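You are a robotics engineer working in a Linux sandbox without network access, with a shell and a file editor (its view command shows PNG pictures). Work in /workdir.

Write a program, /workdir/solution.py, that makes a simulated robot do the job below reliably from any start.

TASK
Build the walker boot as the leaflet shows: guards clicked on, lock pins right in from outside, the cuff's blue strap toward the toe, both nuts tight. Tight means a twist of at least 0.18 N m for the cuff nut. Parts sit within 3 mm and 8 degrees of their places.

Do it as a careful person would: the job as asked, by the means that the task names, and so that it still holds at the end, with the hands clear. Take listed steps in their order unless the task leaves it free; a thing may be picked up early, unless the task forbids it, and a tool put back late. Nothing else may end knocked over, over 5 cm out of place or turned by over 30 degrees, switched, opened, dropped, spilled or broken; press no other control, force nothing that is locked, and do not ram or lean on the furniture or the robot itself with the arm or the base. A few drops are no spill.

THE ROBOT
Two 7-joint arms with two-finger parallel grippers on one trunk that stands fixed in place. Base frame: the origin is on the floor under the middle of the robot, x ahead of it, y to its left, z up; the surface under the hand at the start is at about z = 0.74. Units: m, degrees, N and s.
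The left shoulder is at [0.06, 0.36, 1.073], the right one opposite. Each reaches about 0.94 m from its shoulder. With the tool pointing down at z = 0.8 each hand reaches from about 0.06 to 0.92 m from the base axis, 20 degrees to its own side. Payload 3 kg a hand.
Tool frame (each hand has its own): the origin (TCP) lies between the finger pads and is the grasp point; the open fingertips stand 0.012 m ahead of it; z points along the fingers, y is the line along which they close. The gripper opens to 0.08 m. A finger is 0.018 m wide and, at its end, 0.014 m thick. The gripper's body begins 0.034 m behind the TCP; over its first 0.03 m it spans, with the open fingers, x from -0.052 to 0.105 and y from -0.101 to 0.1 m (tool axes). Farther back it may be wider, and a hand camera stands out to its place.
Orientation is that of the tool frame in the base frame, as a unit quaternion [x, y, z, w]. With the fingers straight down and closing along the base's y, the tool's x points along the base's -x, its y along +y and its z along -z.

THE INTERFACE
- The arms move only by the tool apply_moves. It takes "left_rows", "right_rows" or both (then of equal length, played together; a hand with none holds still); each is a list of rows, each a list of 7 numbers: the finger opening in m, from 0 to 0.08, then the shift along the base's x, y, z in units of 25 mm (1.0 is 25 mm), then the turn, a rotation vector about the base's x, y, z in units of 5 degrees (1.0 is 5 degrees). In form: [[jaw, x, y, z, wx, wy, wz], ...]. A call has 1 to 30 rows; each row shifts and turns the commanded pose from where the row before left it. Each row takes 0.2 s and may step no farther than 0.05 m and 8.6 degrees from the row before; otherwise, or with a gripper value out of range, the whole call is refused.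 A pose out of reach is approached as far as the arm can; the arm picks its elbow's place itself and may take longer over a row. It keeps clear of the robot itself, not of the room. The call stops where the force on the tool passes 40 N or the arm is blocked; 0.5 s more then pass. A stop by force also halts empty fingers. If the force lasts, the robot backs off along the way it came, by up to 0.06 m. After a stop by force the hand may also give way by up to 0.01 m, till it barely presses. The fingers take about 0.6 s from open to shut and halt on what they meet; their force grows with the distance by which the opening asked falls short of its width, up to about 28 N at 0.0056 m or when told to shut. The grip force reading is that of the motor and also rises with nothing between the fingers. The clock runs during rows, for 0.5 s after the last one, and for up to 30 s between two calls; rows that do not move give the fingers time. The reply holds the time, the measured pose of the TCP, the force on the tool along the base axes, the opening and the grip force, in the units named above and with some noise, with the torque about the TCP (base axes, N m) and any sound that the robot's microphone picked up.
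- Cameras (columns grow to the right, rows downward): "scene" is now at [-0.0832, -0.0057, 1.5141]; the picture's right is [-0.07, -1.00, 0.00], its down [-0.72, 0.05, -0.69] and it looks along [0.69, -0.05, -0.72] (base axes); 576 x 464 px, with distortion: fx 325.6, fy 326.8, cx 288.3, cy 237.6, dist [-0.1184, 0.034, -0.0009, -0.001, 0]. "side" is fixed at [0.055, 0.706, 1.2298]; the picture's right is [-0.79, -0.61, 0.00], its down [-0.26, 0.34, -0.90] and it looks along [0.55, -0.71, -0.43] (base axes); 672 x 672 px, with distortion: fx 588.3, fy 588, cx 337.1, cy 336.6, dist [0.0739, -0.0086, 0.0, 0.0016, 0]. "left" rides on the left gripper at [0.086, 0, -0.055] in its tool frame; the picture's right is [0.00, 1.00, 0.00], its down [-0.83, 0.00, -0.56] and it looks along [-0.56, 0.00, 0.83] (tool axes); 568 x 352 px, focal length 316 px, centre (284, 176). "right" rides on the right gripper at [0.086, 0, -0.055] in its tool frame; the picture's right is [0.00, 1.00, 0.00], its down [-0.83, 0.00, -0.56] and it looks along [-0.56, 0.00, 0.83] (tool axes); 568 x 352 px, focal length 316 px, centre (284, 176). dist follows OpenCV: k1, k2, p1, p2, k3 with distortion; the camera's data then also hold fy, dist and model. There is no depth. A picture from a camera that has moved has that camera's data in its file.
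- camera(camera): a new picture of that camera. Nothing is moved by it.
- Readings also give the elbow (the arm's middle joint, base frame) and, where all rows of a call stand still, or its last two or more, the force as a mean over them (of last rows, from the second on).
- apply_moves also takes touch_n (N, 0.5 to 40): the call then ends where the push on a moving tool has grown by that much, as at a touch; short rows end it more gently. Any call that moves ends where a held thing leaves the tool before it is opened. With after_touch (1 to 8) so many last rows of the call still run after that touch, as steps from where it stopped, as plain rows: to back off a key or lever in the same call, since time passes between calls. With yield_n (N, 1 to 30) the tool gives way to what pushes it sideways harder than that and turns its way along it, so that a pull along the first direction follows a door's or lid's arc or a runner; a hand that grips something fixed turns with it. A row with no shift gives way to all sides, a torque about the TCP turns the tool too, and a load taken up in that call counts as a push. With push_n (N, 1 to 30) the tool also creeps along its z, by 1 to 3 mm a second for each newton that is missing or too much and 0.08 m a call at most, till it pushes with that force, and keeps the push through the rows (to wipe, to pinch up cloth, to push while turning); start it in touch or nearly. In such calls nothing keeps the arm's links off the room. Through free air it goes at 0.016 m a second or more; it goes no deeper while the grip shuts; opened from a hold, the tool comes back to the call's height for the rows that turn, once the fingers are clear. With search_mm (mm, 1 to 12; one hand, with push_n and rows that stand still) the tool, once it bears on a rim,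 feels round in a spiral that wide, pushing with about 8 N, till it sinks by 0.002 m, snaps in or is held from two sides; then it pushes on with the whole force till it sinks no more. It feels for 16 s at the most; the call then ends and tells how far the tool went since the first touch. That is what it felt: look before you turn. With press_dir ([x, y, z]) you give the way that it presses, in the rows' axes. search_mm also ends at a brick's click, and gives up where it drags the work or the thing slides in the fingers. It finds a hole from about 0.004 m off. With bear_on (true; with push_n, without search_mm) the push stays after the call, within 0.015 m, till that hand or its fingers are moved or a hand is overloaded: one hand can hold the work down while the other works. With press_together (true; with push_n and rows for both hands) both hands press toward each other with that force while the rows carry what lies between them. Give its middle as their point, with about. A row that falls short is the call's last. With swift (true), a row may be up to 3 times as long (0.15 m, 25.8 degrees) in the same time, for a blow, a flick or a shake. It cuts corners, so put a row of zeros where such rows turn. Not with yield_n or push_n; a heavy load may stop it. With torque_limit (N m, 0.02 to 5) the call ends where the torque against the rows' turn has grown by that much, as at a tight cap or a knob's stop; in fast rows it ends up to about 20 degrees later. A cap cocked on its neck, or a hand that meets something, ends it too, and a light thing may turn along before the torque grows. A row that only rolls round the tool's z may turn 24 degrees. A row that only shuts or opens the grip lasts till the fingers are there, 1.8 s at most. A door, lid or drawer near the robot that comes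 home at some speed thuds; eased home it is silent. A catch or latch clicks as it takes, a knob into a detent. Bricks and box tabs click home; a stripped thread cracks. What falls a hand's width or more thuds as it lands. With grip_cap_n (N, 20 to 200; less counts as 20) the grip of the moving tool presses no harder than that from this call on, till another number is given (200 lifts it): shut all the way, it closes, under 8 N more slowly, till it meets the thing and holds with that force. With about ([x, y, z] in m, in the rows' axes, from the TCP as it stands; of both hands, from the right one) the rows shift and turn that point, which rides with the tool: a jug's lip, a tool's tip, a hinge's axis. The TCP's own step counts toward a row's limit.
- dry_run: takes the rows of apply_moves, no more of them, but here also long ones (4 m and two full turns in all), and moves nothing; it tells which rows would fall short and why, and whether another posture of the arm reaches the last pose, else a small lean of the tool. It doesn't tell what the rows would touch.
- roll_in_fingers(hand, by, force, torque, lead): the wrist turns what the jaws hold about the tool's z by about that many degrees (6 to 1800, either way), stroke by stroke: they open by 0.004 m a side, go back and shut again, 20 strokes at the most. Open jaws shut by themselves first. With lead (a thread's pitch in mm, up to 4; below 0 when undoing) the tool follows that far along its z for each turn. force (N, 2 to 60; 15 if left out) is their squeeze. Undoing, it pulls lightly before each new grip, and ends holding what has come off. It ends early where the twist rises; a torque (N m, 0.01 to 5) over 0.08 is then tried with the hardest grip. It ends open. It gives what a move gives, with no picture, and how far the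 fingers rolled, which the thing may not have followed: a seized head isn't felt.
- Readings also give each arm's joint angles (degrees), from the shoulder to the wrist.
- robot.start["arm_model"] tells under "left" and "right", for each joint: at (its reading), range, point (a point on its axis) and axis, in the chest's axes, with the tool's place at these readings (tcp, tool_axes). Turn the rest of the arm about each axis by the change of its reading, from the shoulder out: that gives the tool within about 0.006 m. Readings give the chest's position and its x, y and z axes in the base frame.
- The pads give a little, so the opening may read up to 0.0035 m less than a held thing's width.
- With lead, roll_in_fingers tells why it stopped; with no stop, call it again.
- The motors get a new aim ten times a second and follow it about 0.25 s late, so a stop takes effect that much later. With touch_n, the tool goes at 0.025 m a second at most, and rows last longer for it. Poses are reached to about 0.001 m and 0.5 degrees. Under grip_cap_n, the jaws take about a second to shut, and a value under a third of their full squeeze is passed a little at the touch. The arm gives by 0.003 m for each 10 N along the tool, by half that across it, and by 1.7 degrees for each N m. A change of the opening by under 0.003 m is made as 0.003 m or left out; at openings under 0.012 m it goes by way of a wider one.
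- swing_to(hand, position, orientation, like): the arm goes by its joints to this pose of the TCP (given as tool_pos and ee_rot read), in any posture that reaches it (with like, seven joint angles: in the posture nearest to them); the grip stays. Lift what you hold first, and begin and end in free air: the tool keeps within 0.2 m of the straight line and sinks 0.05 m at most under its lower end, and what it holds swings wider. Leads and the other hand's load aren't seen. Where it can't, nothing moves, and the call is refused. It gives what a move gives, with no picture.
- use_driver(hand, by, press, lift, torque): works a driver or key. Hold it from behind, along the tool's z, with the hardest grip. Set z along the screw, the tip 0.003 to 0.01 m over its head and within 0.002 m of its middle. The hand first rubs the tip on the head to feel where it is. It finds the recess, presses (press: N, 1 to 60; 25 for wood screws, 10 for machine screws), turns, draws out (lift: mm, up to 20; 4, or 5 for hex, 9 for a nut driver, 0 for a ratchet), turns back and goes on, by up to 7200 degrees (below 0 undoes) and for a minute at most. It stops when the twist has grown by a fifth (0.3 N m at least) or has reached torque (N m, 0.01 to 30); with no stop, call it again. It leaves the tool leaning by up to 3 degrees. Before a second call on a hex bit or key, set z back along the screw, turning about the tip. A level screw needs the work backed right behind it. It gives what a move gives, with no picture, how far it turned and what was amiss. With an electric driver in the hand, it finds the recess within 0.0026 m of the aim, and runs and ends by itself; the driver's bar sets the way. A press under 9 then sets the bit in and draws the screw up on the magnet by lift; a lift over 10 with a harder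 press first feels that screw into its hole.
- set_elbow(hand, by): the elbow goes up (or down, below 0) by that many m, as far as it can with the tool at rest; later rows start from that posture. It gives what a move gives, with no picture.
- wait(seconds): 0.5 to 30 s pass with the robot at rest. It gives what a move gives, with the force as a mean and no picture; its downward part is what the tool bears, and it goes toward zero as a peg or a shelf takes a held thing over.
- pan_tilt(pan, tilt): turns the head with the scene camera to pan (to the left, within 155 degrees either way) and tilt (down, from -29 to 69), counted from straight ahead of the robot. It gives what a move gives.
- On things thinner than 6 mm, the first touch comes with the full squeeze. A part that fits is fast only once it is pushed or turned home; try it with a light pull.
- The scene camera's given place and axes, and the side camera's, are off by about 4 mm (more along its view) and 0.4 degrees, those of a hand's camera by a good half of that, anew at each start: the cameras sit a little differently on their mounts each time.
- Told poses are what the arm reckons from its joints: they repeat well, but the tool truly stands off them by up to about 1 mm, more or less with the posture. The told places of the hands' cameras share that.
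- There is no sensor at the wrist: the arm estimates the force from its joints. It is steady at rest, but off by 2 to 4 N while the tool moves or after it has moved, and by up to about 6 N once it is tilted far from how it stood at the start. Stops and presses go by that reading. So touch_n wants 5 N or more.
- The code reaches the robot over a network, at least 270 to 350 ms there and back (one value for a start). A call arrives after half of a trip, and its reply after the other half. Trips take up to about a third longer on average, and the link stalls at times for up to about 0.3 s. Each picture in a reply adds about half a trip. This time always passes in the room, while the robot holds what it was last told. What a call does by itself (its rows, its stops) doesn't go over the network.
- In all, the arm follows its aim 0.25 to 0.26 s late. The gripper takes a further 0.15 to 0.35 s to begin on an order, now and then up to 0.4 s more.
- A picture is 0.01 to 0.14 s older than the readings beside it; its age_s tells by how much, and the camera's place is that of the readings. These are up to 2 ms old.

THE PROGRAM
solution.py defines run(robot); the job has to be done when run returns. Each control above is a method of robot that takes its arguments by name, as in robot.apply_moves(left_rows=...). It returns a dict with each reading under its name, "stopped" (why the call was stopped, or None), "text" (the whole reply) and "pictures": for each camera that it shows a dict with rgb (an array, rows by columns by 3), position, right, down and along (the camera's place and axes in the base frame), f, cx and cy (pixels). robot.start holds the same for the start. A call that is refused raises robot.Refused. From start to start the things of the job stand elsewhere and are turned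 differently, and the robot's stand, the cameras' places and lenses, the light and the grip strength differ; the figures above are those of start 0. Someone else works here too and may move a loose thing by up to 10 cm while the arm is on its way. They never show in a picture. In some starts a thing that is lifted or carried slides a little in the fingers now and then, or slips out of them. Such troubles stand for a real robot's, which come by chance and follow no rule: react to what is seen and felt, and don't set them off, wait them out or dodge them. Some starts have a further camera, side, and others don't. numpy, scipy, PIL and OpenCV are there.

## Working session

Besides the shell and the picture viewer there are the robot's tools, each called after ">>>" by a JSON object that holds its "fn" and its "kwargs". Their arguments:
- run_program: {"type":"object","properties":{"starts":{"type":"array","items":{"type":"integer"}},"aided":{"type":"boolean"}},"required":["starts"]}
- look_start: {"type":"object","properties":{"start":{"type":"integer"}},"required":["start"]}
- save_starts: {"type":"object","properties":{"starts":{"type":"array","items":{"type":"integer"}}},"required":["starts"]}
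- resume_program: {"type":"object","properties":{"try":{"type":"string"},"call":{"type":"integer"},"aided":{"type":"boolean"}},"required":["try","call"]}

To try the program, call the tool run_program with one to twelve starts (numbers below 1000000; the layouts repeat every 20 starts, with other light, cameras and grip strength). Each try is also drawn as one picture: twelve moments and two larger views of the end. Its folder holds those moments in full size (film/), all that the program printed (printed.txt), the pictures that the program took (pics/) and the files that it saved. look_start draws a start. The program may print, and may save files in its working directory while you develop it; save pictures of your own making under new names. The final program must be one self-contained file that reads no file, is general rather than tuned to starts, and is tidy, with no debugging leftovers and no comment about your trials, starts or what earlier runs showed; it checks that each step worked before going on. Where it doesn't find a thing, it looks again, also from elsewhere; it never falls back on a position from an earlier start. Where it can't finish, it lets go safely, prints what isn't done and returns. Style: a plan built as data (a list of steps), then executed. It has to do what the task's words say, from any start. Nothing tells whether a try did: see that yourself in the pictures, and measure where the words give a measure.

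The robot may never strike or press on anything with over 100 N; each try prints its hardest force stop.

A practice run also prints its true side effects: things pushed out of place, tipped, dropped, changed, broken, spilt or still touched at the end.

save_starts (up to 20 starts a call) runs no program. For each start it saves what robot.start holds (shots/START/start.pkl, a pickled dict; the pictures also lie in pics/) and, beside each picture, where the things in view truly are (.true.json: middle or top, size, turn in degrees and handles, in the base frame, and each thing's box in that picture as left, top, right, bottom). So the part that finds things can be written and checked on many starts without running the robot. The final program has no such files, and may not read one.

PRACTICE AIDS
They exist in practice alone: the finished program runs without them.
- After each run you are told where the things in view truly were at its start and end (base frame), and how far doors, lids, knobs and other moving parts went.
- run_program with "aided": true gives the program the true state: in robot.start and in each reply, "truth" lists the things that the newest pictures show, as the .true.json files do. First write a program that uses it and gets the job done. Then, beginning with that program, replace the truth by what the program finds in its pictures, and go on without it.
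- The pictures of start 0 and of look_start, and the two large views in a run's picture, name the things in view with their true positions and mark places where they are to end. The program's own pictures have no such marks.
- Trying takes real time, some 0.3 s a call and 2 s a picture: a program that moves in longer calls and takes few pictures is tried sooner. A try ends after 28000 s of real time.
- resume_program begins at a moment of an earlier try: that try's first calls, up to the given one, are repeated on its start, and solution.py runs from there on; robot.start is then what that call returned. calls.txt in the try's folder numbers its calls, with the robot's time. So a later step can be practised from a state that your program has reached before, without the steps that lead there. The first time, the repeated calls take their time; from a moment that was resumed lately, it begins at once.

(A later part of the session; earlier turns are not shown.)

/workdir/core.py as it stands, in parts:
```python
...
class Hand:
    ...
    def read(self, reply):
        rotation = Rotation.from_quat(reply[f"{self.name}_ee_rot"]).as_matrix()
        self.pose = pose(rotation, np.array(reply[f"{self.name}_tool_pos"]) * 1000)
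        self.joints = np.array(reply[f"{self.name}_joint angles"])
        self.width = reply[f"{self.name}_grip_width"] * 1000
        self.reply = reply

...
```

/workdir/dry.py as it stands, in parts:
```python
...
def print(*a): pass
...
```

```bash
cd /workdir && cat src/j_* src/k_* src/l_*
```

```text
# ---------------------------------------------------------------- building

TRIES = 12  # for each step
HOME = (1.6, 2.2, 6.0)  # how far a part may be seen to stand out of its seat, aside and tilted
PITCH, TWIST, FIRM_TWIST = 1.0, 0.23, 0.28  # of the nuts, in mm and N m


@dataclass(eq=False)
class Step:
    """One part to put on the boot. `way` leads out of its seat; it begins to engage at `rim` and waits at `hover`."""
    name: str
    kind: Kind
    seat: np.ndarray
    insert: object
    rim: float
    hover: float
    play: tuple = HOME  # how far off it may stand till it is secured or eased in
    secure: object = None
    way: np.ndarray = field(default_factory=lambda: Z)


class Builder(Handler):
    """Puts the parts on the boot."""

    def persist(self, name, action):
        """Tries something till it works; after any trouble it is taken up from how things then stand."""
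        for attempt in range(TRIES):
            try:
                if attempt:
                    self.recover()
                return action(attempt)
            except (Trouble, self.robot.Refused) as trouble:
                print(f"{name}: {trouble}"[:120])
                log('!! TROUBLE', trouble)  #DBG
        raise Hopeless(f"the {name} kept failing")

    def recover(self):
        """Takes the hands out of the work, and puts back what they hold."""
        for hand in self.hands:
            if not hand.load and hand.jaw < 80:
                hand.set_jaw(hand.width + 6)
                hand.move(backed(hand.aim, 40), 8)
                hand.set_jaw(80)
        for hand in self.hands:
            if hand.load:
                if hand.way_out is not None:
                    hand.move(shift(*hand.way_out) @ hand.aim, 4)
                    hand.way_out = None
                part = hand.load
                on_boot = gap(part.pose, self.sole.pose)[0] < 150 and part.pose[2, 3] > TABLE + BED - 5
                self.park(hand.other)
                self.put_down(hand, [part.pose] * (not on_boot) + self.free_places(part.kind, part.pose))
                part.lost = True
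        for hand in self.hands:
            self.park(hand)

    def do(self, step, attempt):
        """Carries out a step, and checks it."""
        self.find_lost()
        part = self.in_seat(step)
        if part and attempt % 4 == 3 and step.kind not in (PIN, NUT):
            part.step, part.seat, part = None, None, None
        part = part or self.place(step)
        self.check(part, step.play)
        if step.secure or (part.off > HOME).any():
            (step.secure or Builder.ease_in)(self, part)
            self.check(part, HOME)

    def in_seat(self, step):
        """The part of this step, if it is on the boot or has fallen close to its seat."""
        for part, turned in product(self.parts, step.kind.alike):
            if (part.kind is step.kind and part.step is None
                    and (np.abs(self.offset(part.pose, step, step.seat @ turned)) < step.play).all()):
                part.step, part.seat = step, step.seat @ turned
        return next((part for part in self.parts if part.step is step), None)

    def place(self, step):
        """Fetches a part, puts it into its seat and lets go."""
        entry = self.sole.pose[:3, :3] @ step.way * step.hover
        choice = self.fetch(step.kind, self.sole.pose @ step.seat, entry)
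        hand, part, seat = choice.hand, choice.part, step.seat @ choice.twin
        try:
            self.present(hand, step, seat, choice.place_joints)
            hand.way_out = entry
            step.insert(self, hand, step, seat)
        except Trouble:
            # A part that slips out of the fingers just before its seat may well have fallen into it.
            if not part.lost or gap(part.pose, self.sole.pose @ seat)[0] > step.hover + 15:
                raise
        part.pose, part.lost = hand.pose @ hand.hold, False
        hand.load, hand.way_out, part.step, part.seat = None, None, step, seat
        self.let_go(hand, hand.grip.ease)
        return part

    def check(self, part, limits):
        """Makes sure that a part stands within these limits of its seat; one that is far from it is loose again."""
        for look in (lambda: self.both_views(self.left), lambda: self.views_of(part)):
            seen = self.inspect(part, look())
            if seen and (part.off < limits).all():
                return
        if not (seen and (part.off < part.step.play).all()):
            part.step, part.seat, part.lost = None, None, not seen
        raise Trouble(f"the {part.kind.name} does not sit right")

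    def tool_for(self, hand, seat, out=(0, 0, 0)):
        """The tool pose that has the held part in its seat, or that far out of it."""
        return self.sole.pose @ shift(*out) @ seat @ inv(hand.hold)

    def short_of(self, hand, seat):
        """How the held part stands from its seat, in the sole's frame."""
        log('   short', (inv(self.sole.pose) @ hand.pose @ hand.hold - seat)[:3, 3])  #DBG
        return (inv(self.sole.pose) @ hand.pose @ hand.hold - seat)[:3, 3]

    def present(self, hand, step, seat, joints):
        """Holds the part before its seat, and measures both till they line up."""
        out = step.way * step.hover
        hover = self.tool_for(hand, seat, out)
        self.travel(hand, hover, joints)
        self.watch(hand.other, step.kind.shape, self.pose_of(hand.load), [hover, self.tool_for(hand, seat)],
                   [(hover @ hand.told_mount)[:3, 3]])
        for _ in range(4):
            self.measure(hand)
            tool, hover = self.tool_for(hand, seat), self.tool_for(hand, seat, out)
            if (np.isinf(crowding_at(tool, self.sole.pose[:3, :3] @ out, hand.grip, self.cloud(hand.load), -2))
                    or np.isinf(hand.arm.solve([tool, hover], hand.joints)[1]).any()):
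                raise Trouble(f"the {step.kind.name} has to be gripped anew")
            if max(gap(hand.aim, hover)) < 2.5:
                return
            hand.go(hover, 5)

    def feel_in(self, hand, step, seat, widest=3.0):
        """Brings the held part to bear on the rim of its seat, and goes round in widening circles till it sinks in."""
        across = frame((0, 0, 0), Y, step.way)[:3, :2]
        inside = step.way * (step.rim - 3.5)
        hand.go(self.tool_for(hand, seat, step.way * (step.rim + 4)), 8)
        hand.move(self.tool_for(hand, seat, inside), 1.2, touch_n=20)
        radius = 0.6
        while self.short_of(hand, seat) @ step.way > step.rim - 2:
            if radius > widest:
                raise Trouble(f"the {step.kind.name} does not enter its seat")
            log('  spiral', radius)  #DBG
            offsets = circle(0, 0, radius, int(6 + 6 * radius)) @ across.T
            hand.follow([self.tool_for(hand, seat, inside + offset) for offset in (*offsets, offsets[0])])
            radius += 0.5

    # ---- the ways of putting a part in

    def lay(self, hand, step, seat):
        if hand.grip.short:
            hand.go(self.tool_for(hand, seat, 15 * Z), 8)
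            hand.go(self.tool_for(hand, seat, hand.grip.short * Z), 2)
        else:
            self.feel_in(hand, step, seat)

    def slide_down(self, hand, step, seat):
        self.feel_in(hand, step, seat, widest=4.5)
        hand.move(self.tool_for(hand, seat, 4 * Z), 3, touch_n=20)
        hand.move(self.tool_for(hand, seat, -4 * Z), 1.2, touch_n=12)
        if self.short_of(hand, seat)[2] > step.rim / 4:
            raise Trouble(f"the {step.kind.name} sticks on its way down")

    def start_pin(self, hand, step, seat):
        for short in (hand.grip.short + 3, 14.5):
            hand.go(self.tool_for(hand, seat, step.way * (step.rim + 3)), 4)
            hand.move(self.tool_for(hand, seat, step.way * hand.grip.short), 1.2, touch_n=12)
            self.measure(hand)
            if self.short_of(hand, seat) @ step.way < short:
                return
        raise Trouble("the lock pin does not enter its hole")

    def start_nut(self, hand, step, seat):
        self.feel_in(hand, step, seat)
        hand.move(self.tool_for(hand, seat, Z), 1.2, touch_n=7)

    # ---- the ways of securing a part

    def ease_in(self, part):
        """Leads a flat part that lies on its key to its place, and circles with it till it drops."""
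        if not self.inspect(part, self.views_of(part)) or (part.off < HOME).all():
            return
        goal = raised(self.sole.pose @ part.seat, 0.8)
        start = laid_flat(part.pose, goal[2, 3])
        circles = [goal @ shift(x, y) @ turn(Z, k % 3 - 1)
                   for radius in (0.7, 1.4, 2.1) for k, (x, y) in enumerate(circle(0, 0, radius, 12))]
        self.drag(part, [start, *line(start, goal, 1, 1), *circles, goal])

    def click_guard(self, part):
        """Presses a guard down with a fingertip over each of its pegs."""
        x, y = PEGS[int(part.seat[1, 3] < 0)]
        top = BED + part.kind.shape.points[:, 2].max()
        hand, tool, joints = self.nearest([self.sole.pose @ frame((0, y, top + TIP), side * X, -Z) for side in SIDES])
        hand.jaw = 2 * x - FINGER
        self.travel(hand, raised(tool, 20), joints)
        for force in (28, 37):
            hand.go(raised(tool, 9), 6)
            hand.move(raised(tool, -force * 0.7), 1.2, touch_n=force)
            clicked = hand.reply.get("heard")
            if clicked:
                break
            log('  no click')  #DBG
        hand.go(raised(tool, 20), 6)
        hand.jaw = 80.0
        hand.go(backed(hand.aim, 40))
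        if not clicked and part.off[0] > 0.7:
            raise Trouble(f"the {part.kind.name} does not click")

    def poise(self, hand, reach):
        """Sets the shut fingertips on the pins' axis, that far out from the tower on the hand's side."""
        side, tools = -hand.side, []
        spot = np.array([side * (TOWER_X + TOWER_WIDTH / 2 + reach), TOWER_Y, PIN_Z])
        for roll, tilt, sign in product((0, -15, 15, -30, 30), (25, 32, 39, 46, 53), SIDES):
            tool = frame((0, 0, 0), sign * Y, turn(Y, side * tilt)[:3, :3] @ -Z)
            edge = shift(np.sign(tool[0, 0]) * side * PAD, 0, -TIP)
            tools.append(self.sole.pose @ shift(*spot) @ turn(X, roll) @ tool @ edge)
        inward = self.sole.pose[:3, 0] * hand.side
        postures, strains = hand.arm.solve(tools)
        cloud = self.cloud(*(p for p in self.parts if p.kind is PIN and p.step))
        home = reach - (PIN_HEAD if reach > PIN_HEAD - 2 else 0)
        way = [shift(*inward * home), pose(), *(shift(*(Z * height - inward * 20)) for height in (0, 30, 60, 100, 150))]
        costs = [strain + crowding([move @ tool for move in way], 0, cloud) if strain < AWKWARD else np.inf
                 for tool, strain in zip(tools, strains)]
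        best = int(np.argmin(costs))
        log('  poise', hand.name, best, np.round(costs[best], 2), np.isfinite(costs).sum())  #DBG
        if np.isinf(costs[best]):
            raise Hopeless(f"the {hand.name} hand can't get at the side of the boot")
        hand.jaw = 0.0
        self.travel(hand, shift(*inward * -20) @ tools[best], postures[best], right_of_way=False)
        hand.go(tools[best], 4)
        return inward

    def press_pin(self, part):
        """Squeezes a pin home between the fingertips of both hands."""
        pusher = self.left if part.step.way[0] < 0 else self.right
        pinned = sum(p.kind is PIN and p.step is not None for p in self.parts) == 2
        self.park(pusher.other)
        inward = {pusher: self.poise(pusher, PIN_HEAD + part.off[0] + 3),
                  pusher.other: self.poise(pusher.other, PIN_HEAD * pinned + 1)}
        show('poise', self.both_views(pusher), [])  #DBG

        def close_in(distance, rows, **options):
            paths = {hand: [shift(*inward[hand] * distance * (k + 1) / rows) @ hand.aim for k in range(rows)]
                     for hand in self.hands}
            pusher.call("apply_moves", {hand: path[-1] for hand, path in paths.items()},
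                        **self.left.rows(paths[self.left]), **self.right.rows(paths[self.right]), **options)

        pusher.move(shift(*inward[pusher] * (part.off[0] + 3)) @ pusher.aim, 1.2, touch_n=12)
        close_in(30, 25, touch_n=32)
        log('  span', [apply(inv(self.sole.pose), h.pose[:3, 3]) for h in self.hands])  #DBG
        show('pressed', self.both_views(pusher), [])  #DBG
        close_in(-20, 6)
        for hand in self.hands:
            hand.go(backed(hand.aim, 60))
            hand.set_jaw(80)

    def tighten(self, part):
        """Runs a nut down its stud and turns it till it holds the twist."""
        seat = self.sole.pose @ part.seat
        hand, tool, joints = self.nearest([seat @ grip.pose for grip in NUT.grips])
        self.park(hand.other)
        hand.jaw = 40.0
        self.travel(hand, raised(tool, part.off[0] + 20), joints)
        hand.go(raised(tool, max(0.0, part.off[0]) + 1), 5)

        def holds(by, torque):
            height = max(hand.aim[2, 3], tool[2, 3] + 1)
            hand.go(pose(hand.aim[:3, :3], (*tool[:2, 3], height)))
            stop = hand.call("roll_in_fingers", {hand: None}, hand=hand.name, by=by, lead=PITCH, torque=torque)
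            hand.jaw = hand.width
            return "twist" in (stop or "")

        tight = any(holds(1080, TWIST) for _ in range(5)) and any(holds(360, torque) for torque in (FIRM_TWIST, TWIST))
        hand.go(raised(hand.aim, 25), 5)
        hand.jaw = 80.0
        hand.go(raised(hand.aim, 45))
        if not tight:
            raise Trouble("the nut does not get tight")


# ---------------------------------------------------------------- the plan

def pin_seat(side):
    return shift(side * (TOWER_X + TOWER_WIDTH / 2), TOWER_Y, PIN_Z) @ turn(Z, 90 + 90 * side)


ON_KEY, ON_PEGS, STARTED, ON_THREAD = (9, 12, 15), (5, 3, 5.5), (16, 5, 10), (8.6, 4, 7.5)
PLAN = [
    Step("long wedge", LONG_WEDGE, shift(0, 94, BED), Builder.lay, 3.5, 35, ON_KEY),
    Step("cushion", CUSHION, shift(0, -49, BED), Builder.lay, 3.5, 35, ON_KEY),
    Step("middle wedge", MIDDLE_WEDGE, shift(0, 94, BED + 11), Builder.lay, 3.5, 35, ON_KEY),
    Step("short wedge", SHORT_WEDGE, shift(0, 94, BED + 22), Builder.lay, 3.5, 30, ON_KEY),
    Step("heel guard", HEEL_GUARD, shift(0, HEEL_Y, BED), Builder.feel_in, 8, 25, ON_PEGS, Builder.click_guard),
    Step("toe guard", TOE_GUARD, shift(0, TOE_Y, BED), Builder.feel_in, 8, 25, ON_PEGS, Builder.click_guard),
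    Step("right upright", UPRIGHT, shift(TOWER_X, TOWER_Y, BED), Builder.slide_down, 38, 52),
    Step("left upright", UPRIGHT, shift(-TOWER_X, TOWER_Y, BED), Builder.slide_down, 38, 52),
    Step("left lock pin", PIN, pin_seat(-1), Builder.start_pin, 23, 34, STARTED, Builder.press_pin, -X),
    Step("right lock pin", PIN, pin_seat(1), Builder.start_pin, 23, 34, STARTED, Builder.press_pin, X),
    Step("cuff", CUFF, shift(0, TOWER_Y, 148), Builder.slide_down, 18, 68),
    Step("right nut", NUT, shift(TOWER_X, TOWER_Y, 193), Builder.start_nut, 13, 26, ON_THREAD, Builder.tighten),
    Step("left nut", NUT, shift(-TOWER_X, TOWER_Y, 193), Builder.start_nut, 13, 26, ON_THREAD, Builder.tighten),
]


def run(robot):
    robot = Spy(robot)  #DBG
    builder, todo = Builder(robot), list(PLAN)
    try:
        builder.persist("survey", lambda attempt: builder.survey())
        while todo:
            checkpoint(builder, PLAN.index(todo[0])); log('==', todo[0].name)  #DBG
            builder.persist(todo[0].name, partial(builder.do, todo[0]))
            todo.pop(0)
        print("The boot is built.")
    except Hopeless as reason:
        print(f"Giving up: {reason}. Not done: {', '.join(step.name for step in todo)}.")
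        log('!! HOPELESS', reason)  #DBG
    except Exception: import traceback; log('!! CRASH', traceback.format_exc()); print('CRASH')  #DBG
    checkpoint(builder, 'end')  #DBG
    with suppress(Trouble, robot.Refused):
        builder.recover()
```

```bash
cd /workdir && cat src/[a-z]_*.py | grep -v '#DBG' > /tmp/final.py && cat > /tmp/unused.py <<'E'
import ast,sys,collections,builtins
src=open('/tmp/final.py').read(); t=ast.parse(src)
loads=collections.Counter(); attrs=collections.Counter()
for n in ast.walk(t):
    if isinstance(n,ast.Name) and isinstance(n.ctx,ast.Load): loads[n.id]+=1
    if isinstance(n,ast.Attribute) and isinstance(n.ctx,ast.Load): attrs[n.attr]+=1
    if isinstance(n,ast.keyword): attrs[n.arg]+=0
top=set()
for n in t.body:
    if isinstance(n,(ast.Import,ast.ImportFrom)):
        for a in n.names: top.add((a.asname or a.name))
    elif isinstance(n,(ast.FunctionDef,ast.ClassDef)): top.add(n.name)
    elif isinstance(n,ast.Assign):
        for x in n.targets:
            for m in ast.walk(x):
                if isinstance(m,ast.Name): top.add(m.id)
print('unused top',[n for n in top if not loads[n]])
for c in t.body:
    if isinstance(c,ast.ClassDef):
        for f in c.body:
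            if isinstance(f,ast.FunctionDef) and not f.name.startswith('__') and not attrs[f.name]: print('unused method',c.name,f.name)
            if isinstance(f,ast.AnnAssign) and not attrs[f.target.id]: print('unused field',c.name,f.target.id)
st={n.attr for n in ast.walk(t) if isinstance(n,ast.Attribute) and isinstance(n.ctx,ast.Store)}
print('stored, not read',[a for a in st if not attrs[a]])
for f in ast.walk(t):
    if isinstance(f,ast.FunctionDef):
        s={n.id for n in ast.walk(f) if isinstance(n,ast.Name) and isinstance(n.ctx,ast.Store)}|{a.arg for a in f.args.args}
        l={n.id for n in ast.walk(f) if isinstance(n,ast.Name) and isinstance(n.ctx,ast.Load)}
        u=s-l-{'_','self'}
        if u: print('unused local',f.name,u)
import symtable
def walk(s):
    for sym in s.get_symbols():
        if sym.is_global() and sym.is_referenced() and sym.get_name() not in top and not hasattr(builtins,sym.get_name()): print('undefined',s.get_name(),sym.get_name())
    for c in s.get_children(): walk(c)
walk(symtable.symtable(src,'f','exec'))
print(max(len(l) for l in src.splitlines()), len(src.splitlines()))
E
python3 /tmp/unused.py; grep -n '#' /tmp/final.py | grep -v '^[0-9]*:# ----' | cut -c1-200 | head -80
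```

```text
unused top ['run', 'wrap']
stored, not read []
undefined top box
undefined top high
undefined top x
undefined top y
undefined top z
undefined top closing
undefined top width
undefined top T
undefined top g
undefined top drop
undefined top swing
undefined top distance
undefined top yaw
undefined top lean
undefined top roll
136 2056
140:ALONG_X = frame((0, 0, 0), Z, X)  # outline in (y, z), drawn out along x
151:    rims: str = "both"  # which of its rims show as edges: both, high or low
285:TABLE = 740.0  # height of the table's top
286:BOARD = 8.0  # thickness of the two boards
287:BED = 28.0  # height of the sole's top
288:HEEL_Y, TOE_Y = 90.0, -82.0  # centres of the sole's two round ends
290:PEGS = ((31, 124.2), (38.7, -117.3))  # one of each pair, at the heel and at the toe
312:POCKET = mark(rectangle(0, 0, 18.6, 30.6, 4.3, 3), 0, -1)  # under each wedge and the cushion
388:COLOURS = {  # against the table's white: log(red / green), log(blue / green), their tolerance, and the range of green
789:DOWN = turn(Y, 180)  # fingers down, camera toward the robot
790:ALOFT = shift(z=2 * TABLE)  # a pose in which the table plays no part
791:HAND_BOXES = np.array([  # opposite corners in the tool frame; the last two are the camera's rod and the camera
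796:TIP, PAD, FINGER = 12.0, 9.0, 14.4  # a fingertip's lead on the tool's origin, half its width, and its thickness
845:        self.load = self.grip = self.hold = None  # the part it holds, how, and the part's pose in the tool frame
846:        self.way_out = None  # the shift that would take that part out of its seat
944:    spare: float = 9.0  # how much wider the fingers open to come around it
945:    ease: float = 3.0  # and how much wider to let go of it in its seat
946:    short: float = 0.0  # how far short of its seat the part has to be let go
953:    grips: list = ()  # with which it can be put on the boot
954:    sites: list = ()  # where else it can be pinched: a point, the line along which the fingers close, and its width
955:    twins: list = (pose(),)  # turns with which it may arrive in its seat
956:    alike: list = (pose(),)  # turns that leave it as it was
957:    doubts: list = (pose(),)  # small moves that a fit to pictures may miss, and so has to try
958:    rest: np.ndarray = field(default_factory=pose)  # how it lies on its board
960:    axis: np.ndarray = field(default_factory=lambda: np.zeros(3))  # about which it may turn in its seat
961:    give: float = 5.0  # how much narrower it may read in the fingers
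962:    flat: bool = False  # whether it can be dragged by its top
997:    step: object = None  # the step that put it on the boot
998:    seat: np.ndarray = None  # and its pose there, in the sole's frame
999:    off: np.ndarray = None  # how it was last seen to stand from that: out of it, aside and tilted
1000:    lost: bool = False  # whether it has to be looked for
1091:STANDING = (10, 10, 0.01, 0.001, 0.001, 10)  # how far the pose of a thing on the table may be off
1095:LYING = (10, 10, 3, 3, 3, 10)  # likewise a part that may lie partly on a board
1099:CAMERA = (0.4, 0.4, 0.4, 0.06, 0.06, 0.06)  # likewise a hand's camera, once its mount is known
1107:ARM_GAP = 100.0  # how far the arms are kept apart
1108:AREA = (280, 880, -720, 720)  # where things are looked for
1139:    # ---- moving
1240:    # ---- finding things
1416:        shape = cushion_shape(hand.width + 1.3) if kind is CUSHION else kind.shape  # the grip squashes it
1454:        # Where the pictures can't tell the depths apart, the part counts as standing at the worst of them.
1464:EASY, AWKWARD = 4.5, 9.0  # limits on the cost of a way to take and place a part
1465:DRAG_JAW = 22.0  # the fingers' opening when they press on a flat part
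1753:TRIES = 12  # for each step
1754:HOME = (1.6, 2.2, 6.0)  # how far a part may be seen to stand out of its seat, aside and tilted
1755:PITCH, TWIST, FIRM_TWIST = 1.0, 0.23, 0.28  # of the nuts, in mm and N m
1767:    play: tuple = HOME  # how far off it may stand till it is secured or eased in
1836:            # A part that slips out of the fingers just before its seat may well have fallen into it.
1893:    # ---- the ways of putting a part in
1922:    # ---- the ways of securing a part
```

```bash
cd /workdir && cat src/b_* src/c_* | grep -v '#DBG'
```

```text
# ---------------------------------------------------------------- shapes

def arc(cx, cy, radius, start, end, pieces):
    a = np.radians(np.linspace(start, end, pieces + 1))
    return np.column_stack([cx + radius * np.cos(a), cy + radius * np.sin(a)])


def circle(cx, cy, radius, pieces=24):
    return arc(cx, cy, radius, 0, 360, pieces)[:-1]


def rectangle(cx, cy, width, length, corner=0.0, pieces=4):
    points = []
    for k, (sx, sy) in enumerate([(1, 1), (-1, 1), (-1, -1), (1, -1)]):
        x, y = cx + sx * (width / 2 - corner), cy + sy * (length / 2 - corner)
        points.append(arc(x, y, corner, 90 * k, 90 * k + 90, pieces) if corner else [[x, y]])
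    return np.vstack(points)


def spread(length, step):
    """Evenly spread shares of a length, at most `step` apart."""
    n = max(1, int(np.ceil(length / step - 0.01)))
    return (np.arange(n) + 0.5) / n


ALONG_X = frame((0, 0, 0), Z, X)  # outline in (y, z), drawn out along x


@dataclass
class Prism:
    """An anticlockwise outline drawn out from `low` to `high`; a flat one is a mark on a face."""
    outline: np.ndarray
    low: float
    high: float
    colour: str = ""
    frame: np.ndarray = field(default_factory=pose)
    rims: str = "both"  # which of its rims show as edges: both, high or low

    def rim(self, step):
        """Points along the outline, with its direction and outward normal at each."""
        sides = np.roll(self.outline, -1, 0) - self.outline
        shares = [spread(length, step) for length in np.linalg.norm(sides, axis=1)]
        side = np.repeat(np.arange(len(sides)), [len(s) for s in shares])
        along = np.column_stack([unit(sides[side]), np.zeros(len(side))])
        return self.outline[side] + sides[side] * np.concatenate(shares)[:, None], along, np.cross(along, Z)

    def edges(self, step):
        """Points on the edges: place, direction, the two faces' normals, and whether it is a crease."""
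        xy, along, out = self.rim(step)
        rows = []
        for name, z, up in (("high", self.high, Z), ("low", self.low, -Z)):
            if self.rims in ("both", name):
                cap = np.tile(up, (len(xy), 1))
                rows.append((np.column_stack([xy, np.full(len(xy), z)]), along, cap,
                             out if self.high > self.low else cap, np.ones(len(xy), bool)))
        after = self.rim(np.inf)[2]
        before = np.roll(after, 1, 0)
        for share in spread(self.high - self.low, step) if self.high > self.low else ():
            z = np.full(len(after), self.low + (self.high - self.low) * share)
            rows.append((np.column_stack([self.outline, z]), np.tile(Z, (len(z), 1)), before, after,
                         (before * after).sum(1) < 0.75))
        p, t, n1, n2, crease = (np.concatenate(c) for c in zip(*rows))
        R = self.frame[:3, :3].T
        return apply(self.frame, p), t @ R, n1 @ R, n2 @ R, crease

    def skin(self, step):
        """Points spread over the faces, and their normals."""
        lo, hi = self.outline.min(0), self.outline.max(0)
        axes = [lo[k] + (hi[k] - lo[k]) * spread(hi[k] - lo[k], step) for k in (0, 1)]
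        xy = np.stack(np.meshgrid(*axes), -1).reshape(-1, 2)
        xy = xy[self.covers(xy)]
        rim, _, out = self.rim(step)
        layers = [(xy, self.high, np.tile(Z, (len(xy), 1))), (xy, self.low, np.tile(-Z, (len(xy), 1)))]
        layers += [(rim, self.low + (self.high - self.low) * s, out) for s in spread(self.high - self.low, step)]
        points = np.vstack([np.column_stack([p, np.full(len(p), z)]) for p, z, _ in layers])
        return apply(self.frame, points), np.vstack([n for _, _, n in layers]) @ self.frame[:3, :3].T

    def covers(self, xy):
        a, b = self.outline, np.roll(self.outline, -1, 0)
        x, y = xy[:, :1], xy[:, 1:2]
        straddles = (a[:, 1] > y) != (b[:, 1] > y)
        rise = np.where(a[:, 1] == b[:, 1], 1.0, b[:, 1] - a[:, 1])
        return (straddles & (x < a[:, 0] + (y - a[:, 1]) * (b[:, 0] - a[:, 0]) / rise)).sum(1) % 2 == 1

    def hides(self, points, eye):
        """Which points this prism hides from the eye."""
        hidden = np.zeros(len(points), bool)
        if self.high <= self.low:
            return hidden
        back = inv(self.frame)
        p = apply(back, points)
        d = apply(back, eye) - p
        d[np.abs(d) < 1e-9] = 1e-9
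        lo, hi = np.r_[self.outline.min(0), self.low], np.r_[self.outline.max(0), self.high]
        t0, t1 = (lo - p) / d, (hi - p) / d
        near = np.flatnonzero(np.maximum(np.minimum(t0, t1).max(1), 0) < np.minimum(np.maximum(t0, t1).min(1), 1))
        if not len(near):
            return hidden
        p, d = p[near], d[near]
        a, e = self.outline, np.roll(self.outline, -1, 0) - self.outline
        det = d[:, :1] * e[:, 1] - d[:, 1:2] * e[:, 0]
        det[np.abs(det) < 1e-12] = 1e-12
        wx, wy = a[:, 0] - p[:, :1], a[:, 1] - p[:, 1:2]
        t, s = (wx * e[:, 1] - wy * e[:, 0]) / det, (wx * d[:, 1:2] - wy * d[:, :1]) / det
        z = p[:, 2:] + t * d[:, 2:]
        hit = ((t > 0) & (t < 1) & (s >= 0) & (s <= 1) & (z > self.low) & (z < self.high)).any(1)
        for level in (self.low, self.high):
            t = (level - p[:, 2]) / d[:, 2]
            hit |= (t > 0) & (t < 1) & self.covers(p[:, :2] + t[:, None] * d[:, :2])
        hidden[near] = hit
        return hidden


def mark(outline, level, facing=1, at=None):
    return Prism(outline, level, level, "", pose() if at is None else at, "high" if facing > 0 else "low")


class Shape:
    """A thing as a set of prisms, with points along its edges and over its faces."""

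    def __init__(self, prisms, step=2.5):
        self.prisms = prisms
        columns = zip(*(p.edges(step) for p in prisms))
        self.points, self.tangents, self.normal1, self.normal2, self.crease = map(np.concatenate, columns)
        skins = [(*p.skin(2 * step), p.colour) for p in prisms if p.high > p.low]
        self.skin, self.skin_normal = (np.vstack([s[k] for s in skins]) for k in (0, 1))
        self.skin_colour = np.concatenate([np.full(len(s[0]), s[2]) for s in skins])
        self.cloud = np.vstack([self.points[self.crease], self.skin])
        self.middle = (self.points.min(0) + self.points.max(0)) / 2
        self.radius = np.linalg.norm(self.points - self.middle, axis=1).max()

    def hides(self, points, eye):
        hidden = np.zeros(len(points), bool)
        ray = unit(eye - points)
        if len(points) and np.linalg.norm(np.cross(self.middle - points, ray), axis=1).min() < self.radius:
            for prism in self.prisms:
                hidden |= prism.hides(points, eye)
        return hidden

    def contains(self, points):
        inside = np.zeros(len(points), bool)
        for prism in self.prisms:
            p = apply(inv(prism.frame), points)
            level = (p[:, 2] > prism.low) & (p[:, 2] < prism.high)
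            inside[level] |= prism.covers(p[level, :2])
        return inside

    def seen_from(self, eye):
        """Indices of the edge points that show from the eye."""
        ray = unit(eye - self.points)
        front1, front2 = (self.normal1 * ray).sum(1), (self.normal2 * ray).sum(1)
        shows = np.where(self.crease, np.maximum(front1, front2) > 0.12, (front1 > 0) != (front2 > 0))
        i = np.flatnonzero(shows)
        lifted = self.points[i] + 0.2 * unit(self.normal1[i] + self.normal2[i]) + 0.3 * ray[i]
        return i[~self.hides(lifted, eye)]

    def faces_seen_from(self, eye):
        """Indices of the face points that show from the eye."""
        i = np.flatnonzero((self.skin_normal * unit(eye - self.skin)).sum(1) > 0.3)
        return i[~self.hides(self.skin[i] + 0.3 * self.skin_normal[i], eye)]


def overlap(shape, T, solids):
    """What share of a shape would be inside the table or the solids."""
    core = apply(T, shape.skin - 2 * shape.skin_normal)
    return np.any([core[:, 2] < TABLE - 3] + [other.contains(apply(inv(U), core)) for other, U in solids], 0).mean()


# ---------------------------------------------------------------- the parts' shapes

TABLE = 740.0  # height of the table's top
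BOARD = 8.0  # thickness of the two boards
BED = 28.0  # height of the sole's top
HEEL_Y, TOE_Y = 90.0, -82.0  # centres of the sole's two round ends
TOWER_X, TOWER_Y, TOWER_TOP, TOWER_WIDTH = 56.0, 78.0, 66.0, 21.4
PEGS = ((31, 124.2), (38.7, -117.3))  # one of each pair, at the heel and at the toe
PIN_Z, PIN_HEAD = 50.0, 14.8
BAR_LENGTH, STUD_TIP = 160.0, 178.0
SIDES = (-1, 1)


def sole_shape():
    def outline(heel, toe):
        a = np.degrees(np.arcsin((toe - heel) / (HEEL_Y - TOE_Y)))
        return np.vstack([arc(0, HEEL_Y, heel, a, 180 - a, 16), arc(0, TOE_Y, toe, 180 - a, 360 + a, 16)])

    prisms = [Prism(outline(51.8, 58.0), 6, 27.1, "dark", rims="high"), mark(outline(39.0, 45.1), 28.3)]
    prisms += [Prism(rectangle(0, y, 18, 30, 4, 3), 27.1, 30.6, "grey", rims="high") for y in (94, -49)]
    for s in SIDES:
        x = s * TOWER_X
        prisms += [Prism(rectangle(x, TOWER_Y, TOWER_WIDTH, 47.5), 18.6, TOWER_TOP, "dark"),
                   mark(rectangle(x, TOWER_Y, 8.6, 32.5), TOWER_TOP)]
        prisms += [mark(circle(TOWER_Y, PIN_Z, 3.2, 12), x + f * TOWER_WIDTH / 2, f, ALONG_X) for f in SIDES]
        prisms += [Prism(circle(s * px, py, 2.5, 10), 27.1, 35.5, "grey", rims="high") for px, py in PEGS]
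    return Shape(prisms)


POCKET = mark(rectangle(0, 0, 18.6, 30.6, 4.3, 3), 0, -1)  # under each wedge and the cushion


def wedge_shape(colour, ramp, lip, keyed):
    body = np.vstack([arc(0, 4.1, 28.05, 0, 180, 16), [[-28.05, ramp], [28.05, ramp]]])
    slope = np.array([[lip, 0], [ramp, 0], [ramp, 10.3], [lip, 1.1]])
    prisms = [Prism(body, 0, 10.3, colour), Prism(slope, -28.05, 28.05, colour, ALONG_X), POCKET]
    if keyed:
        prisms.append(Prism(rectangle(0, 0, 17.6, 29.4, 4, 3), 10.3, 13.2, colour, rims="high"))
    return Shape(prisms)


def cushion_shape(width=56.2):
    return Shape([Prism(rectangle(0, 0, 56.2, 92, 20.4, 6) * [width / 56.2, 1], 0, 10, "grey"), POCKET])


def guard_shape(outer, cut, height, toward):
    inner = outer - 12.1
    a, b = np.degrees(np.arcsin([cut / outer, cut / inner]))
    band = np.vstack([arc(0, 0, outer, a, 180 - a, 14), arc(0, 0, inner, 180 - b, b, 14)])
    x, y = PEGS[toward < 0]
    holes = [mark(circle(s * x, y - (HEEL_Y if toward > 0 else TOE_Y), 2.8, 12), 0, -1) for s in SIDES]
    return Shape([Prism(toward * band, 0, height, "grey"), *holes])


def upright_shape():
    prisms = [Prism(rectangle(0, 0, 7.8, 31.8), 1.2, BAR_LENGTH, "grey"),
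              Prism(circle(0, 0, 2.95, 10), BAR_LENGTH, STUD_TIP - 1.2, "grey", rims="high"),
              Prism(circle(0, 72, 22.9, 32), -6, 6, "grey", ALONG_X)]
    for f in SIDES:
        prisms += [mark(circle(0, 72, 18.1, 32), 8 * f, f, ALONG_X), mark(circle(0, 72, 4.4, 12), 8 * f, f, ALONG_X),
                   mark(circle(0, 22, 3.5, 12), 3.9 * f, f, ALONG_X)]
    return Shape(prisms)


def pin_shape():
    return Shape([Prism(arc(0, 0, 9.5, 22.5, 337.5, 7), 1.5 - PIN_HEAD, -1.5, "red", ALONG_X),
                  Prism(arc(0, 0, 7.9, 22.5, 337.5, 7), -PIN_HEAD, 0, "red", ALONG_X),
                  Prism(circle(0, 0, 2.9, 10), 0, 20.7, "grey", ALONG_X, "none"),
                  Prism(circle(0, 0, 1.5, 10), 20.7, 23.1, "grey", ALONG_X, "high")], 1.5)


def nut_shape():
    return Shape([Prism(circle(0, 0, 12.5), 7, 18.8, "red"), mark(circle(0, 0, 3.4, 12), 18.8),
                  Prism(circle(0, 0, 6.7, 12), 0, 7, "grey", rims="low"), mark(circle(0, 0, 3.2, 12), 0, -1)], 1.5)


def cuff_shape():
    def ring(outer, inner, start, end):
        return np.vstack([arc(0, 0, outer, start, end, 22), arc(0, 0, inner, end, start, 22)])

    prisms = [Prism(ring(49.9, 44, -16.6, 196.6), 0, 39.8, "dark"), Prism(ring(49.9, 44, 196.6, 343.4), 0, 31.7, "blue"),
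              Prism(ring(44, 42, -14, 194), 2.2, 37.7, "grey")]
    for s in SIDES:
        hole = circle(s * TOWER_X, 0, 4, 12)
        prisms += [Prism(rectangle(s * 56.5, 0, 24.8, 27.8, 3.8, 3), 40, 44.8, "dark"),
                   mark(hole, 44.8), mark(hole, 40, -1)]
    return Shape(prisms)


def board_shape():
    return Shape([Prism(rectangle(0, 0, 268, 270), 0, BOARD, "wood", rims="high")], 5)


def leaflet_shape():
    lean = shift(z=2.6) @ turn(X, 62)
    panels = [(x, y, 101.5) for x in (-152.3, -50.8, 50.8, 152.3) for y in (140, 228)]
    panels += [(-152.3, 52, 101.5), (-27, 52, 149), (125.2, 52, 155.5)]
    drawings = [(-150, 222, 60, 24), (-24, 45, 36, 36), (100, 50, 60, 34), (52, 205, 50, 24), (150, 205, 50, 24)]
    return Shape([Prism(rectangle(0, 148.5, 420, 297), -3, 0, "paper", lean, "high")]
                 + [mark(rectangle(x, y, width, 88), 0, 1, lean) for x, y, width in panels]
                 + [Prism(rectangle(*box), 0, 0.6, "ink", lean, "none") for box in drawings], 6)
```

```bash
cd /workdir && cat src/d_* | grep -v '#DBG'
```

```text
# ---------------------------------------------------------------- seeing

COLOURS = {  # against the table's white: log(red / green), log(blue / green), their tolerance, and the range of green
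    "grey": (0.0, 0.02, 0.15, 0, 9), "dark": (0.0, 0.02, 0.22, 0, 0.75), "wood": (0.22, -0.34, 0.16, 0, 9),
    "blue": (-0.45, 0.48, 0.3, 0, 9), "green": (-0.48, -0.5, 0.27, 0, 9), "yellow": (0.17, -0.9, 0.3, 0, 9),
    "red": (1.1, 0.0, 0.5, 0, 9), "paper": (0.03, -0.04, 0.1, 0.75, 9), "ink": (0.0, 0.0, 0.5, 0, 0.75)}

EDGE_SAMPLES, FACE_SAMPLES = 90, 36


def sample(image, uv, method=cv2.INTER_LINEAR):
    return cv2.remap(image, uv[..., 0].astype(np.float32), uv[..., 1].astype(np.float32), method)


def white_of(rgb):
    """The colour of the table in a picture that shows much of it."""
    pixels = cv2.resize(rgb, None, fx=0.25, fy=0.25, interpolation=cv2.INTER_AREA).reshape(-1, 3) + 1.0
    pixels = pixels[pixels.min(1) > np.percentile(pixels.min(1), 50)]
    tint = np.log(pixels[:, [0, 2]] / pixels[:, 1:2])
    crowd = (np.abs(tint[::8, None] - tint[None]).max(2) < 0.02).sum(1)
    return np.median(pixels[np.abs(tint - tint[::8][crowd.argmax()]).max(1) < 0.03], 0)


def camera_pose(picture):
    return frame(np.array(picture["position"]) * 1000, picture["down"], picture["along"])


class View:
    """A picture and its camera; `hands` are the shapes and poses of the hands in front of it."""

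    def __init__(self, picture, white=None):
        rgb, self.f = picture["rgb"], picture["f"]
        self.centre = np.array([picture["cx"], picture["cy"]]) - 0.5
        if "dist" in picture:
            lens = np.array([[self.f, 0, self.centre[0]], [0, picture["fy"], self.centre[1]], [0, 0, 1]])
            rgb = cv2.undistort(rgb, lens, np.array(picture["dist"]), None, lens * [[1] * 3, [1, self.f / picture["fy"], 1], [1] * 3])
        self.told = self.pose = camera_pose(picture)
        self.white = white_of(rgb) if white is None else white
        self.image = cv2.GaussianBlur(np.sqrt(rgb.astype(np.float32) * 128), (0, 0), 0.55)
        self.size = np.array(rgb.shape[1::-1])
        self.hands = []
        self.rgb = rgb
        self._likeness = {}

    def pixels(self, local):
        return self.f * local[..., :2] / np.maximum(local[..., 2:], 1.0) + self.centre

    def coarseness(self, local):
        """How many pixels count as one: close by, a shape's own errors outweigh the picture's."""
        return np.maximum(1, 0.6 * self.f / local[:, 2])

    def footprint(self, area):
        """The part of an area (x0, x1, y0, y1) of the table that lies within the picture's corners."""
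        corners = np.array([[0, 0], [1, 0], [0, 1], [1, 1]]) * self.size
        rays = unit(np.column_stack([(corners - self.centre) / self.f, np.ones(4)])) @ self.pose[:3, :3].T
        drop = self.pose[2, 3] - TABLE
        corners = self.pose[:2, 3] + rays[:, :2] * drop / np.maximum(-rays[:, 2:], drop / 2000)
        return np.clip(np.column_stack([corners.min(0), corners.max(0)]), *np.reshape(area, (2, 2)).T[..., None]).ravel()

    def shows(self, points, camera, blockers, border=2):
        """Which of these points lie in the picture with nothing in front of them."""
        local = apply(inv(camera), points)
        uv = self.pixels(local)
        ok = (local[:, 2] > 30) & (uv > border).all(1) & (uv < self.size - 1 - border).all(1)
        for shape, T in self.hands + blockers:
            back = inv(T)
            ok[ok] = ~shape.hides(apply(back, points[ok]), apply(back, camera[:3, 3]))
        return ok

    def free_of(self, solids):
        """A picture that is 0 where the solids show and 1 elsewhere."""
        free = np.ones(self.size[::-1], np.uint8)
        for shape, T in solids + self.hands:
            for prism in shape.prisms:
                M = inv(self.pose) @ T @ prism.frame
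                rims = [apply(M, np.insert(prism.outline, 2, z, 1)) for z in (prism.low, prism.high)]
                if min(rim[:, 2].min() for rim in rims) > 5:
                    low, high = (self.pixels(rim).round().astype(np.int32) for rim in rims)
                    for polygon in (low, high, *np.stack([low, high, np.roll(high, 1, 0), np.roll(low, 1, 0)], 1)):
                        cv2.fillPoly(free, [polygon], 0)
        return cv2.erode(free, np.ones((3, 3))).astype(np.float32)

    def free_of_edges(self, solids):
        """A picture that is 0 along the solids' edges and 1 elsewhere."""
        free = self.free_of([])
        for shape, T in solids:
            local = apply(inv(self.pose) @ T, shape.points[shape.seen_from(apply(inv(T), self.pose[:3, 3]))])
            for u, v in self.pixels(local[local[:, 2] > 30]).round().astype(int):
                cv2.circle(free, (int(u), int(v)), 1, 0, -1)
        return free

    def likeness(self, colour):
        """For each pixel, how well it has that colour, from 0 to 1."""
        if colour not in self._likeness:
            rgb = (cv2.GaussianBlur(self.rgb.astype(np.float32), (0, 0), 0.8) + 6) / (self.white + 6).astype(np.float32)
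            a, b, tolerance, low, high = COLOURS[colour]
            off = np.hypot(np.log(rgb[..., 0] / rgb[..., 1]) - a, np.log(rgb[..., 2] / rgb[..., 1]) - b)
            bright = np.clip(0.5 + 5 * np.minimum(rgb[..., 1] - (low or -1), high - rgb[..., 1]), 0, 1)
            like = np.clip(2 - 1.3 * off / tolerance, 0, 1) * bright
            self._likeness[colour] = like.astype(np.float32)
        return self._likeness[colour]

    def edges_near(self, shape, T, camera, blockers, reach):
        """Looks across each visible edge point of a shape for the picture's edge.

        Gives the points, the edge's normal in the picture, the pixel found and a weight (0 for none).
        """
        M = inv(camera) @ T
        i = shape.seen_from(inv(M)[:3, 3])
        i = i[self.shows(apply(T, shape.points[i]), camera, blockers)]
        local = apply(M, shape.points[i])
        uv = self.pixels(local)
        along = self.pixels(local + shape.tangents[i] @ M[:3, :3].T) - uv
        keep = np.linalg.norm(along, axis=1) > 0.2 * self.f / local[:, 2]
        i, uv, along = i[keep], uv[keep], unit(along[keep])
        normal = along[:, ::-1] * [1, -1]
        if not len(i):
            return shape.points[i], normal, uv, np.zeros(0)
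        reach = round(reach * np.median(self.coarseness(local)))
        steps = np.arange(-reach - 1, reach + 1.01, 0.5)
        line = uv[:, None] + normal[:, None] * steps[None, :, None]
        lines = [sample(self.image, line + side * along[:, None], cv2.INTER_CUBIC) for side in (-1.2, 0, 1.2)]
        mean = sum(lines) / 3
        slope = np.linalg.norm(mean[:, 2:] - mean[:, :-2], axis=2)
        skew = np.linalg.norm(lines[2] - lines[0], axis=2)[:, 2:-2] / 2.4
        inside = ((line > 1) & (line < self.size - 2)).all(2)[:, 2:-2]
        top = slope[:, 1:-1]
        peak = (top >= slope[:, :-2]) & (top > slope[:, 2:]) & (top > 2.5) & (skew < 0.5 * top) & inside
        merit = peak * np.sqrt(np.minimum(top, 30)) * np.exp(-0.5 * (steps[2:-2] / (0.8 * reach)) ** 2)
        row, j = np.arange(len(i)), merit.argmax(1)
        a, b, c = slope[row, j], slope[row, j + 1], slope[row, j + 2]
        offset = steps[j + 2] + np.clip(0.25 * (a - c) / np.minimum(a - 2 * b + c, -1e-6), -0.5, 0.5)
        return shape.points[i], normal, uv + normal * offset[:, None], peak[row, j] * np.clip(b / 12, 0, 1)


@dataclass(eq=False)
class Slack:
    """The freedom of a pose in a fit: a shift and a turn about `pivot`, each likely within its sigma."""
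    sigma: tuple
    pivot: np.ndarray = field(default_factory=pose)
    value: np.ndarray = field(default_factory=lambda: np.zeros(6))

    def motion(self):
        return self.pivot @ twist(self.value) @ inv(self.pivot)


@dataclass(eq=False)
class Match:
    """A shape being fitted to pictures, and how many of its edge points each picture should show and does show."""
    shape: Shape
    guess: np.ndarray
    slack: Slack
    tally: dict = field(default_factory=dict)

    @classmethod
    def free(cls, shape, guess, sigma):
        return cls(shape, guess, Slack(sigma, shift(*apply(guess, shape.middle))))

    def share(self, *views):
        due, found = np.sum([self.tally[view] for view in views or self.tally], 0)
        return float(found / (due + 5))

    def evidence(self):
        """How many more of its edge points speak for it than against it."""
        return sum(2 * found - due for due, found in self.tally.values())

    @property
    def pose(self):
        return self.slack.motion() @ self.guess


def fit(matches, views, blockers=(), reaches=(6, 4, 3, 2, 2), cameras=None):
    """Moves the matches, and the cameras that have a slack, till the shapes' edges lie on the pictures' edges."""
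    cameras = cameras or {}
    slacks = list(dict.fromkeys([m.slack for m in matches] + list(cameras.values())))
    columns = {s: slice(6 * k, 6 * k + 6) for k, s in enumerate(slacks)}
    firmness = 1 / np.concatenate([s.sigma for s in slacks]) ** 2
    for reach in reaches:
        slopes, misses, weights, owners = [], [], [], []
        for view in views:
            camera = view.pose @ cameras[view].motion() if view in cameras else view.pose
            for m in matches:
                others = list(blockers) + [(o.shape, o.pose) for o in matches if o is not m]
                points, normal, found, weight = view.edges_near(m.shape, m.pose, camera, others, reach)
                world = apply(m.pose, points)
                local = apply(inv(camera), world)
                normal = normal / view.coarseness(local)[:, None]
                pull = view.f / local[:, 2:] * np.column_stack([normal, -(normal * local[:, :2]).sum(1) / local[:, 2]])
                J = np.zeros((len(points), len(firmness)))
                pivot = m.slack.pivot
                turned = pull @ camera[:3, :3].T @ pivot[:3, :3]
                arm = apply(inv(pivot), world) - m.slack.value[:3]
                J[:, columns[m.slack]] = np.hstack([turned, np.radians(np.cross(arm, turned))])
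                if view in cameras:
                    J[:, columns[cameras[view]]] = -np.hstack([pull, np.radians(np.cross(local, pull))])
                slopes.append(J)
                misses.append(((view.pixels(local) - found) * normal).sum(1))
                weights.append(weight)
                owners.append((m, view))
        J, miss, weight = np.vstack(slopes), np.concatenate(misses), np.concatenate(weights)
        value, step = np.concatenate([s.value for s in slacks]), np.zeros(len(firmness))
        for width in np.linspace(reach, max(0.7, reach / 3), 6):
            w = weight / (1 + ((miss + J @ step) / width) ** 2) ** 2
            step = -np.linalg.solve(J.T @ (J * w[:, None]) + np.diag(firmness), J.T @ (w * miss) + firmness * value)
        for s in slacks:
            s.value = s.value + step[columns[s]]
    hit = (weight > 0) & (np.abs(miss + J @ step) < 0.9)
    for (m, view), hits in zip(owners, np.split(hit, np.cumsum([len(w) for w in weights]))):
        m.tally[view] = len(hits), int(hits.sum())


def best_fit(matches, views, blockers, reaches, camera_sigma=None):
    """Fits several guesses at one thing, and gives the one that the pictures bear out best."""
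    for match in matches:
        fit([match], views, blockers, reaches, {view: Slack(camera_sigma) for view in views if camera_sigma})
    return max(matches, key=Match.evidence)


def colour_share(shape, T, views, blockers=()):
    """How much of a shape's visible faces have their colour in the pictures (the worst colour counts half)."""
    found = {}
    for view in views:
        i = shape.faces_seen_from(apply(inv(T), view.pose[:3, 3]))
        i = i[view.shows(apply(T, shape.skin[i]), view.pose, list(blockers))]
        for colour in set(shape.skin_colour[i]):
            uv = view.pixels(apply(inv(view.pose) @ T, shape.skin[i[shape.skin_colour[i] == colour]]))
            found.setdefault(colour, []).extend(sample(view.likeness(colour), uv[None])[0])
    if not found:
        return 0.0
    vivid = [np.mean(v) for colour, v in found.items() if colour not in ("grey", "dark") and len(v) > 5]
    overall = np.mean(np.concatenate(list(found.values())))
    return float((overall + min(vivid + [overall])) / 2)


def around(point, reach):
    return point[0] - reach, point[0] + reach, point[1] - reach, point[1] + reach


def outline_of(shape, rest):
    """A shape that lies as `rest` does, seen from above: points on its edges and faces, and what shows at each."""
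    eye = apply(inv(rest), apply(rest, shape.middle) + 2000 * Z)
    edge = shape.seen_from(eye)
    edge = edge[np.abs(shape.tangents[edge] @ rest[2, :3]) < 0.6]
    edge = edge[np.linspace(0, len(edge) - 1, EDGE_SAMPLES).astype(int)]
    face = shape.faces_seen_from(eye)
    groups = [face[shape.skin_colour[face] == colour] for colour in sorted(set(shape.skin_colour[face]))]
    face = np.concatenate([group[np.linspace(0, len(group) - 1, FACE_SAMPLES // len(groups)).astype(int)] for group in groups])
    directions = shape.tangents[edge] @ rest[:3, :3].T
    slants = np.degrees(np.arctan2(directions[:, 1], directions[:, 0])) + 90
    return apply(rest, np.vstack([shape.points[edge], shape.skin[face]])), slants, list(shape.skin_colour[face])


def search(shape, rests, yaws, view, free, area, keep):
    """Likely poses of a shape that lies as one of `rests` does in `area`: up to `keep` for each side that is up.

    The `free` part of the picture is redrawn from above at the heights of the shape's
    edges, and the shape's outline and colours are slid over it at each yaw.
    """
    area = view.footprint(area)
    if min(area[1::2] - area[::2]) < 20:
        return []
    cell = float(np.clip(shape.radius / 28, 1.3, 4.0))
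    pad = int(shape.radius / cell) + 2
    xs, ys = (np.arange(lo - pad * cell, hi + pad * cell, cell) for lo, hi in (area[:2], area[2:]))
    nx, ny = len(xs) - 2 * pad, len(ys) - 2 * pad
    top = apply(rests[0], shape.points)[:, 2].max()

    @cache
    def redrawn(level):
        to_camera = inv(view.pose).astype(np.float32)
        local = xs[:, None, None] * to_camera[:3, 0] + ys[:, None] * to_camera[:3, 1] + apply(to_camera, (top + 6 * level) * Z)
        uv = view.pixels(local)
        image = cv2.GaussianBlur(sample(view.image, uv), (0, 0), 0.7)
        gx, gy = cv2.Sobel(image, -1, 0, 1) / 8, cv2.Sobel(image, -1, 1, 0) / 8
        a, b = (gx * gx - gy * gy).sum(2), 2 * (gx * gy).sum(2)
        size = np.hypot(a, b) + 1e-6
        inside = cv2.erode(sample(free, uv), np.ones((3, 3)))
        return uv, inside, a / size, b / size, inside * size / (size + 16)

    @cache
    def layer(level, feature):
        """How well each place shows a colour, or an edge in one of twelve directions."""
        uv, inside, a, b, strength = redrawn(level)
        if isinstance(feature, str):
            return sample(view.likeness(feature), uv) * inside * np.float32(0.4 / FACE_SAMPLES)
        twice = np.radians(feature * 30.0)
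        agree = np.maximum(0, a * float(np.cos(twice)) + b * float(np.sin(twice))) ** 2
        return cv2.GaussianBlur(cv2.dilate(agree * strength, np.ones((3, 3))), (0, 0), 0.8) * np.float32(0.6 / EDGE_SAMPLES)

    peaks = []
    for rest in rests:
        rest = shift(*-apply(rest, shape.middle)[:2]) @ rest
        points, slants, colours = outline_of(shape, rest)
        levels = np.round((points[:, 2] - top) / 6).astype(int).tolist()
        for yaw in yaws:
            spin = turn(Z, yaw)
            offsets = (pad + np.round(apply(spin, points)[:, :2] / cell).astype(int)).tolist()
            features = (np.round((slants + yaw) / 15).astype(int) % 12).tolist() + colours
            score = np.zeros((nx, ny), np.float32)
            for (i, j), level, feature in zip(offsets, levels, features):
                score += layer(level, feature)[i:i + nx, j:j + ny]
            i, j = np.nonzero((score >= cv2.dilate(score, np.ones((9, 9)))) & (score > 0.4))
            peaks += [(score[i[k], j[k]], shift(xs[i[k] + pad], ys[j[k] + pad]) @ spin @ rest)
                      for k in np.argsort(-score[i, j])[:3]]
    best = []
    for _, T in sorted(peaks, key=lambda peak: -peak[0])[:4000]:
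        alike = [U for U in best if U[2, :3] @ T[2, :3] > 0.75]
        if len(alike) < keep and all(np.linalg.norm(apply(T - U, shape.middle)) > 8 * cell or gap(T, U)[1] > 25 for U in alike):
            best.append(T)
    return best
```

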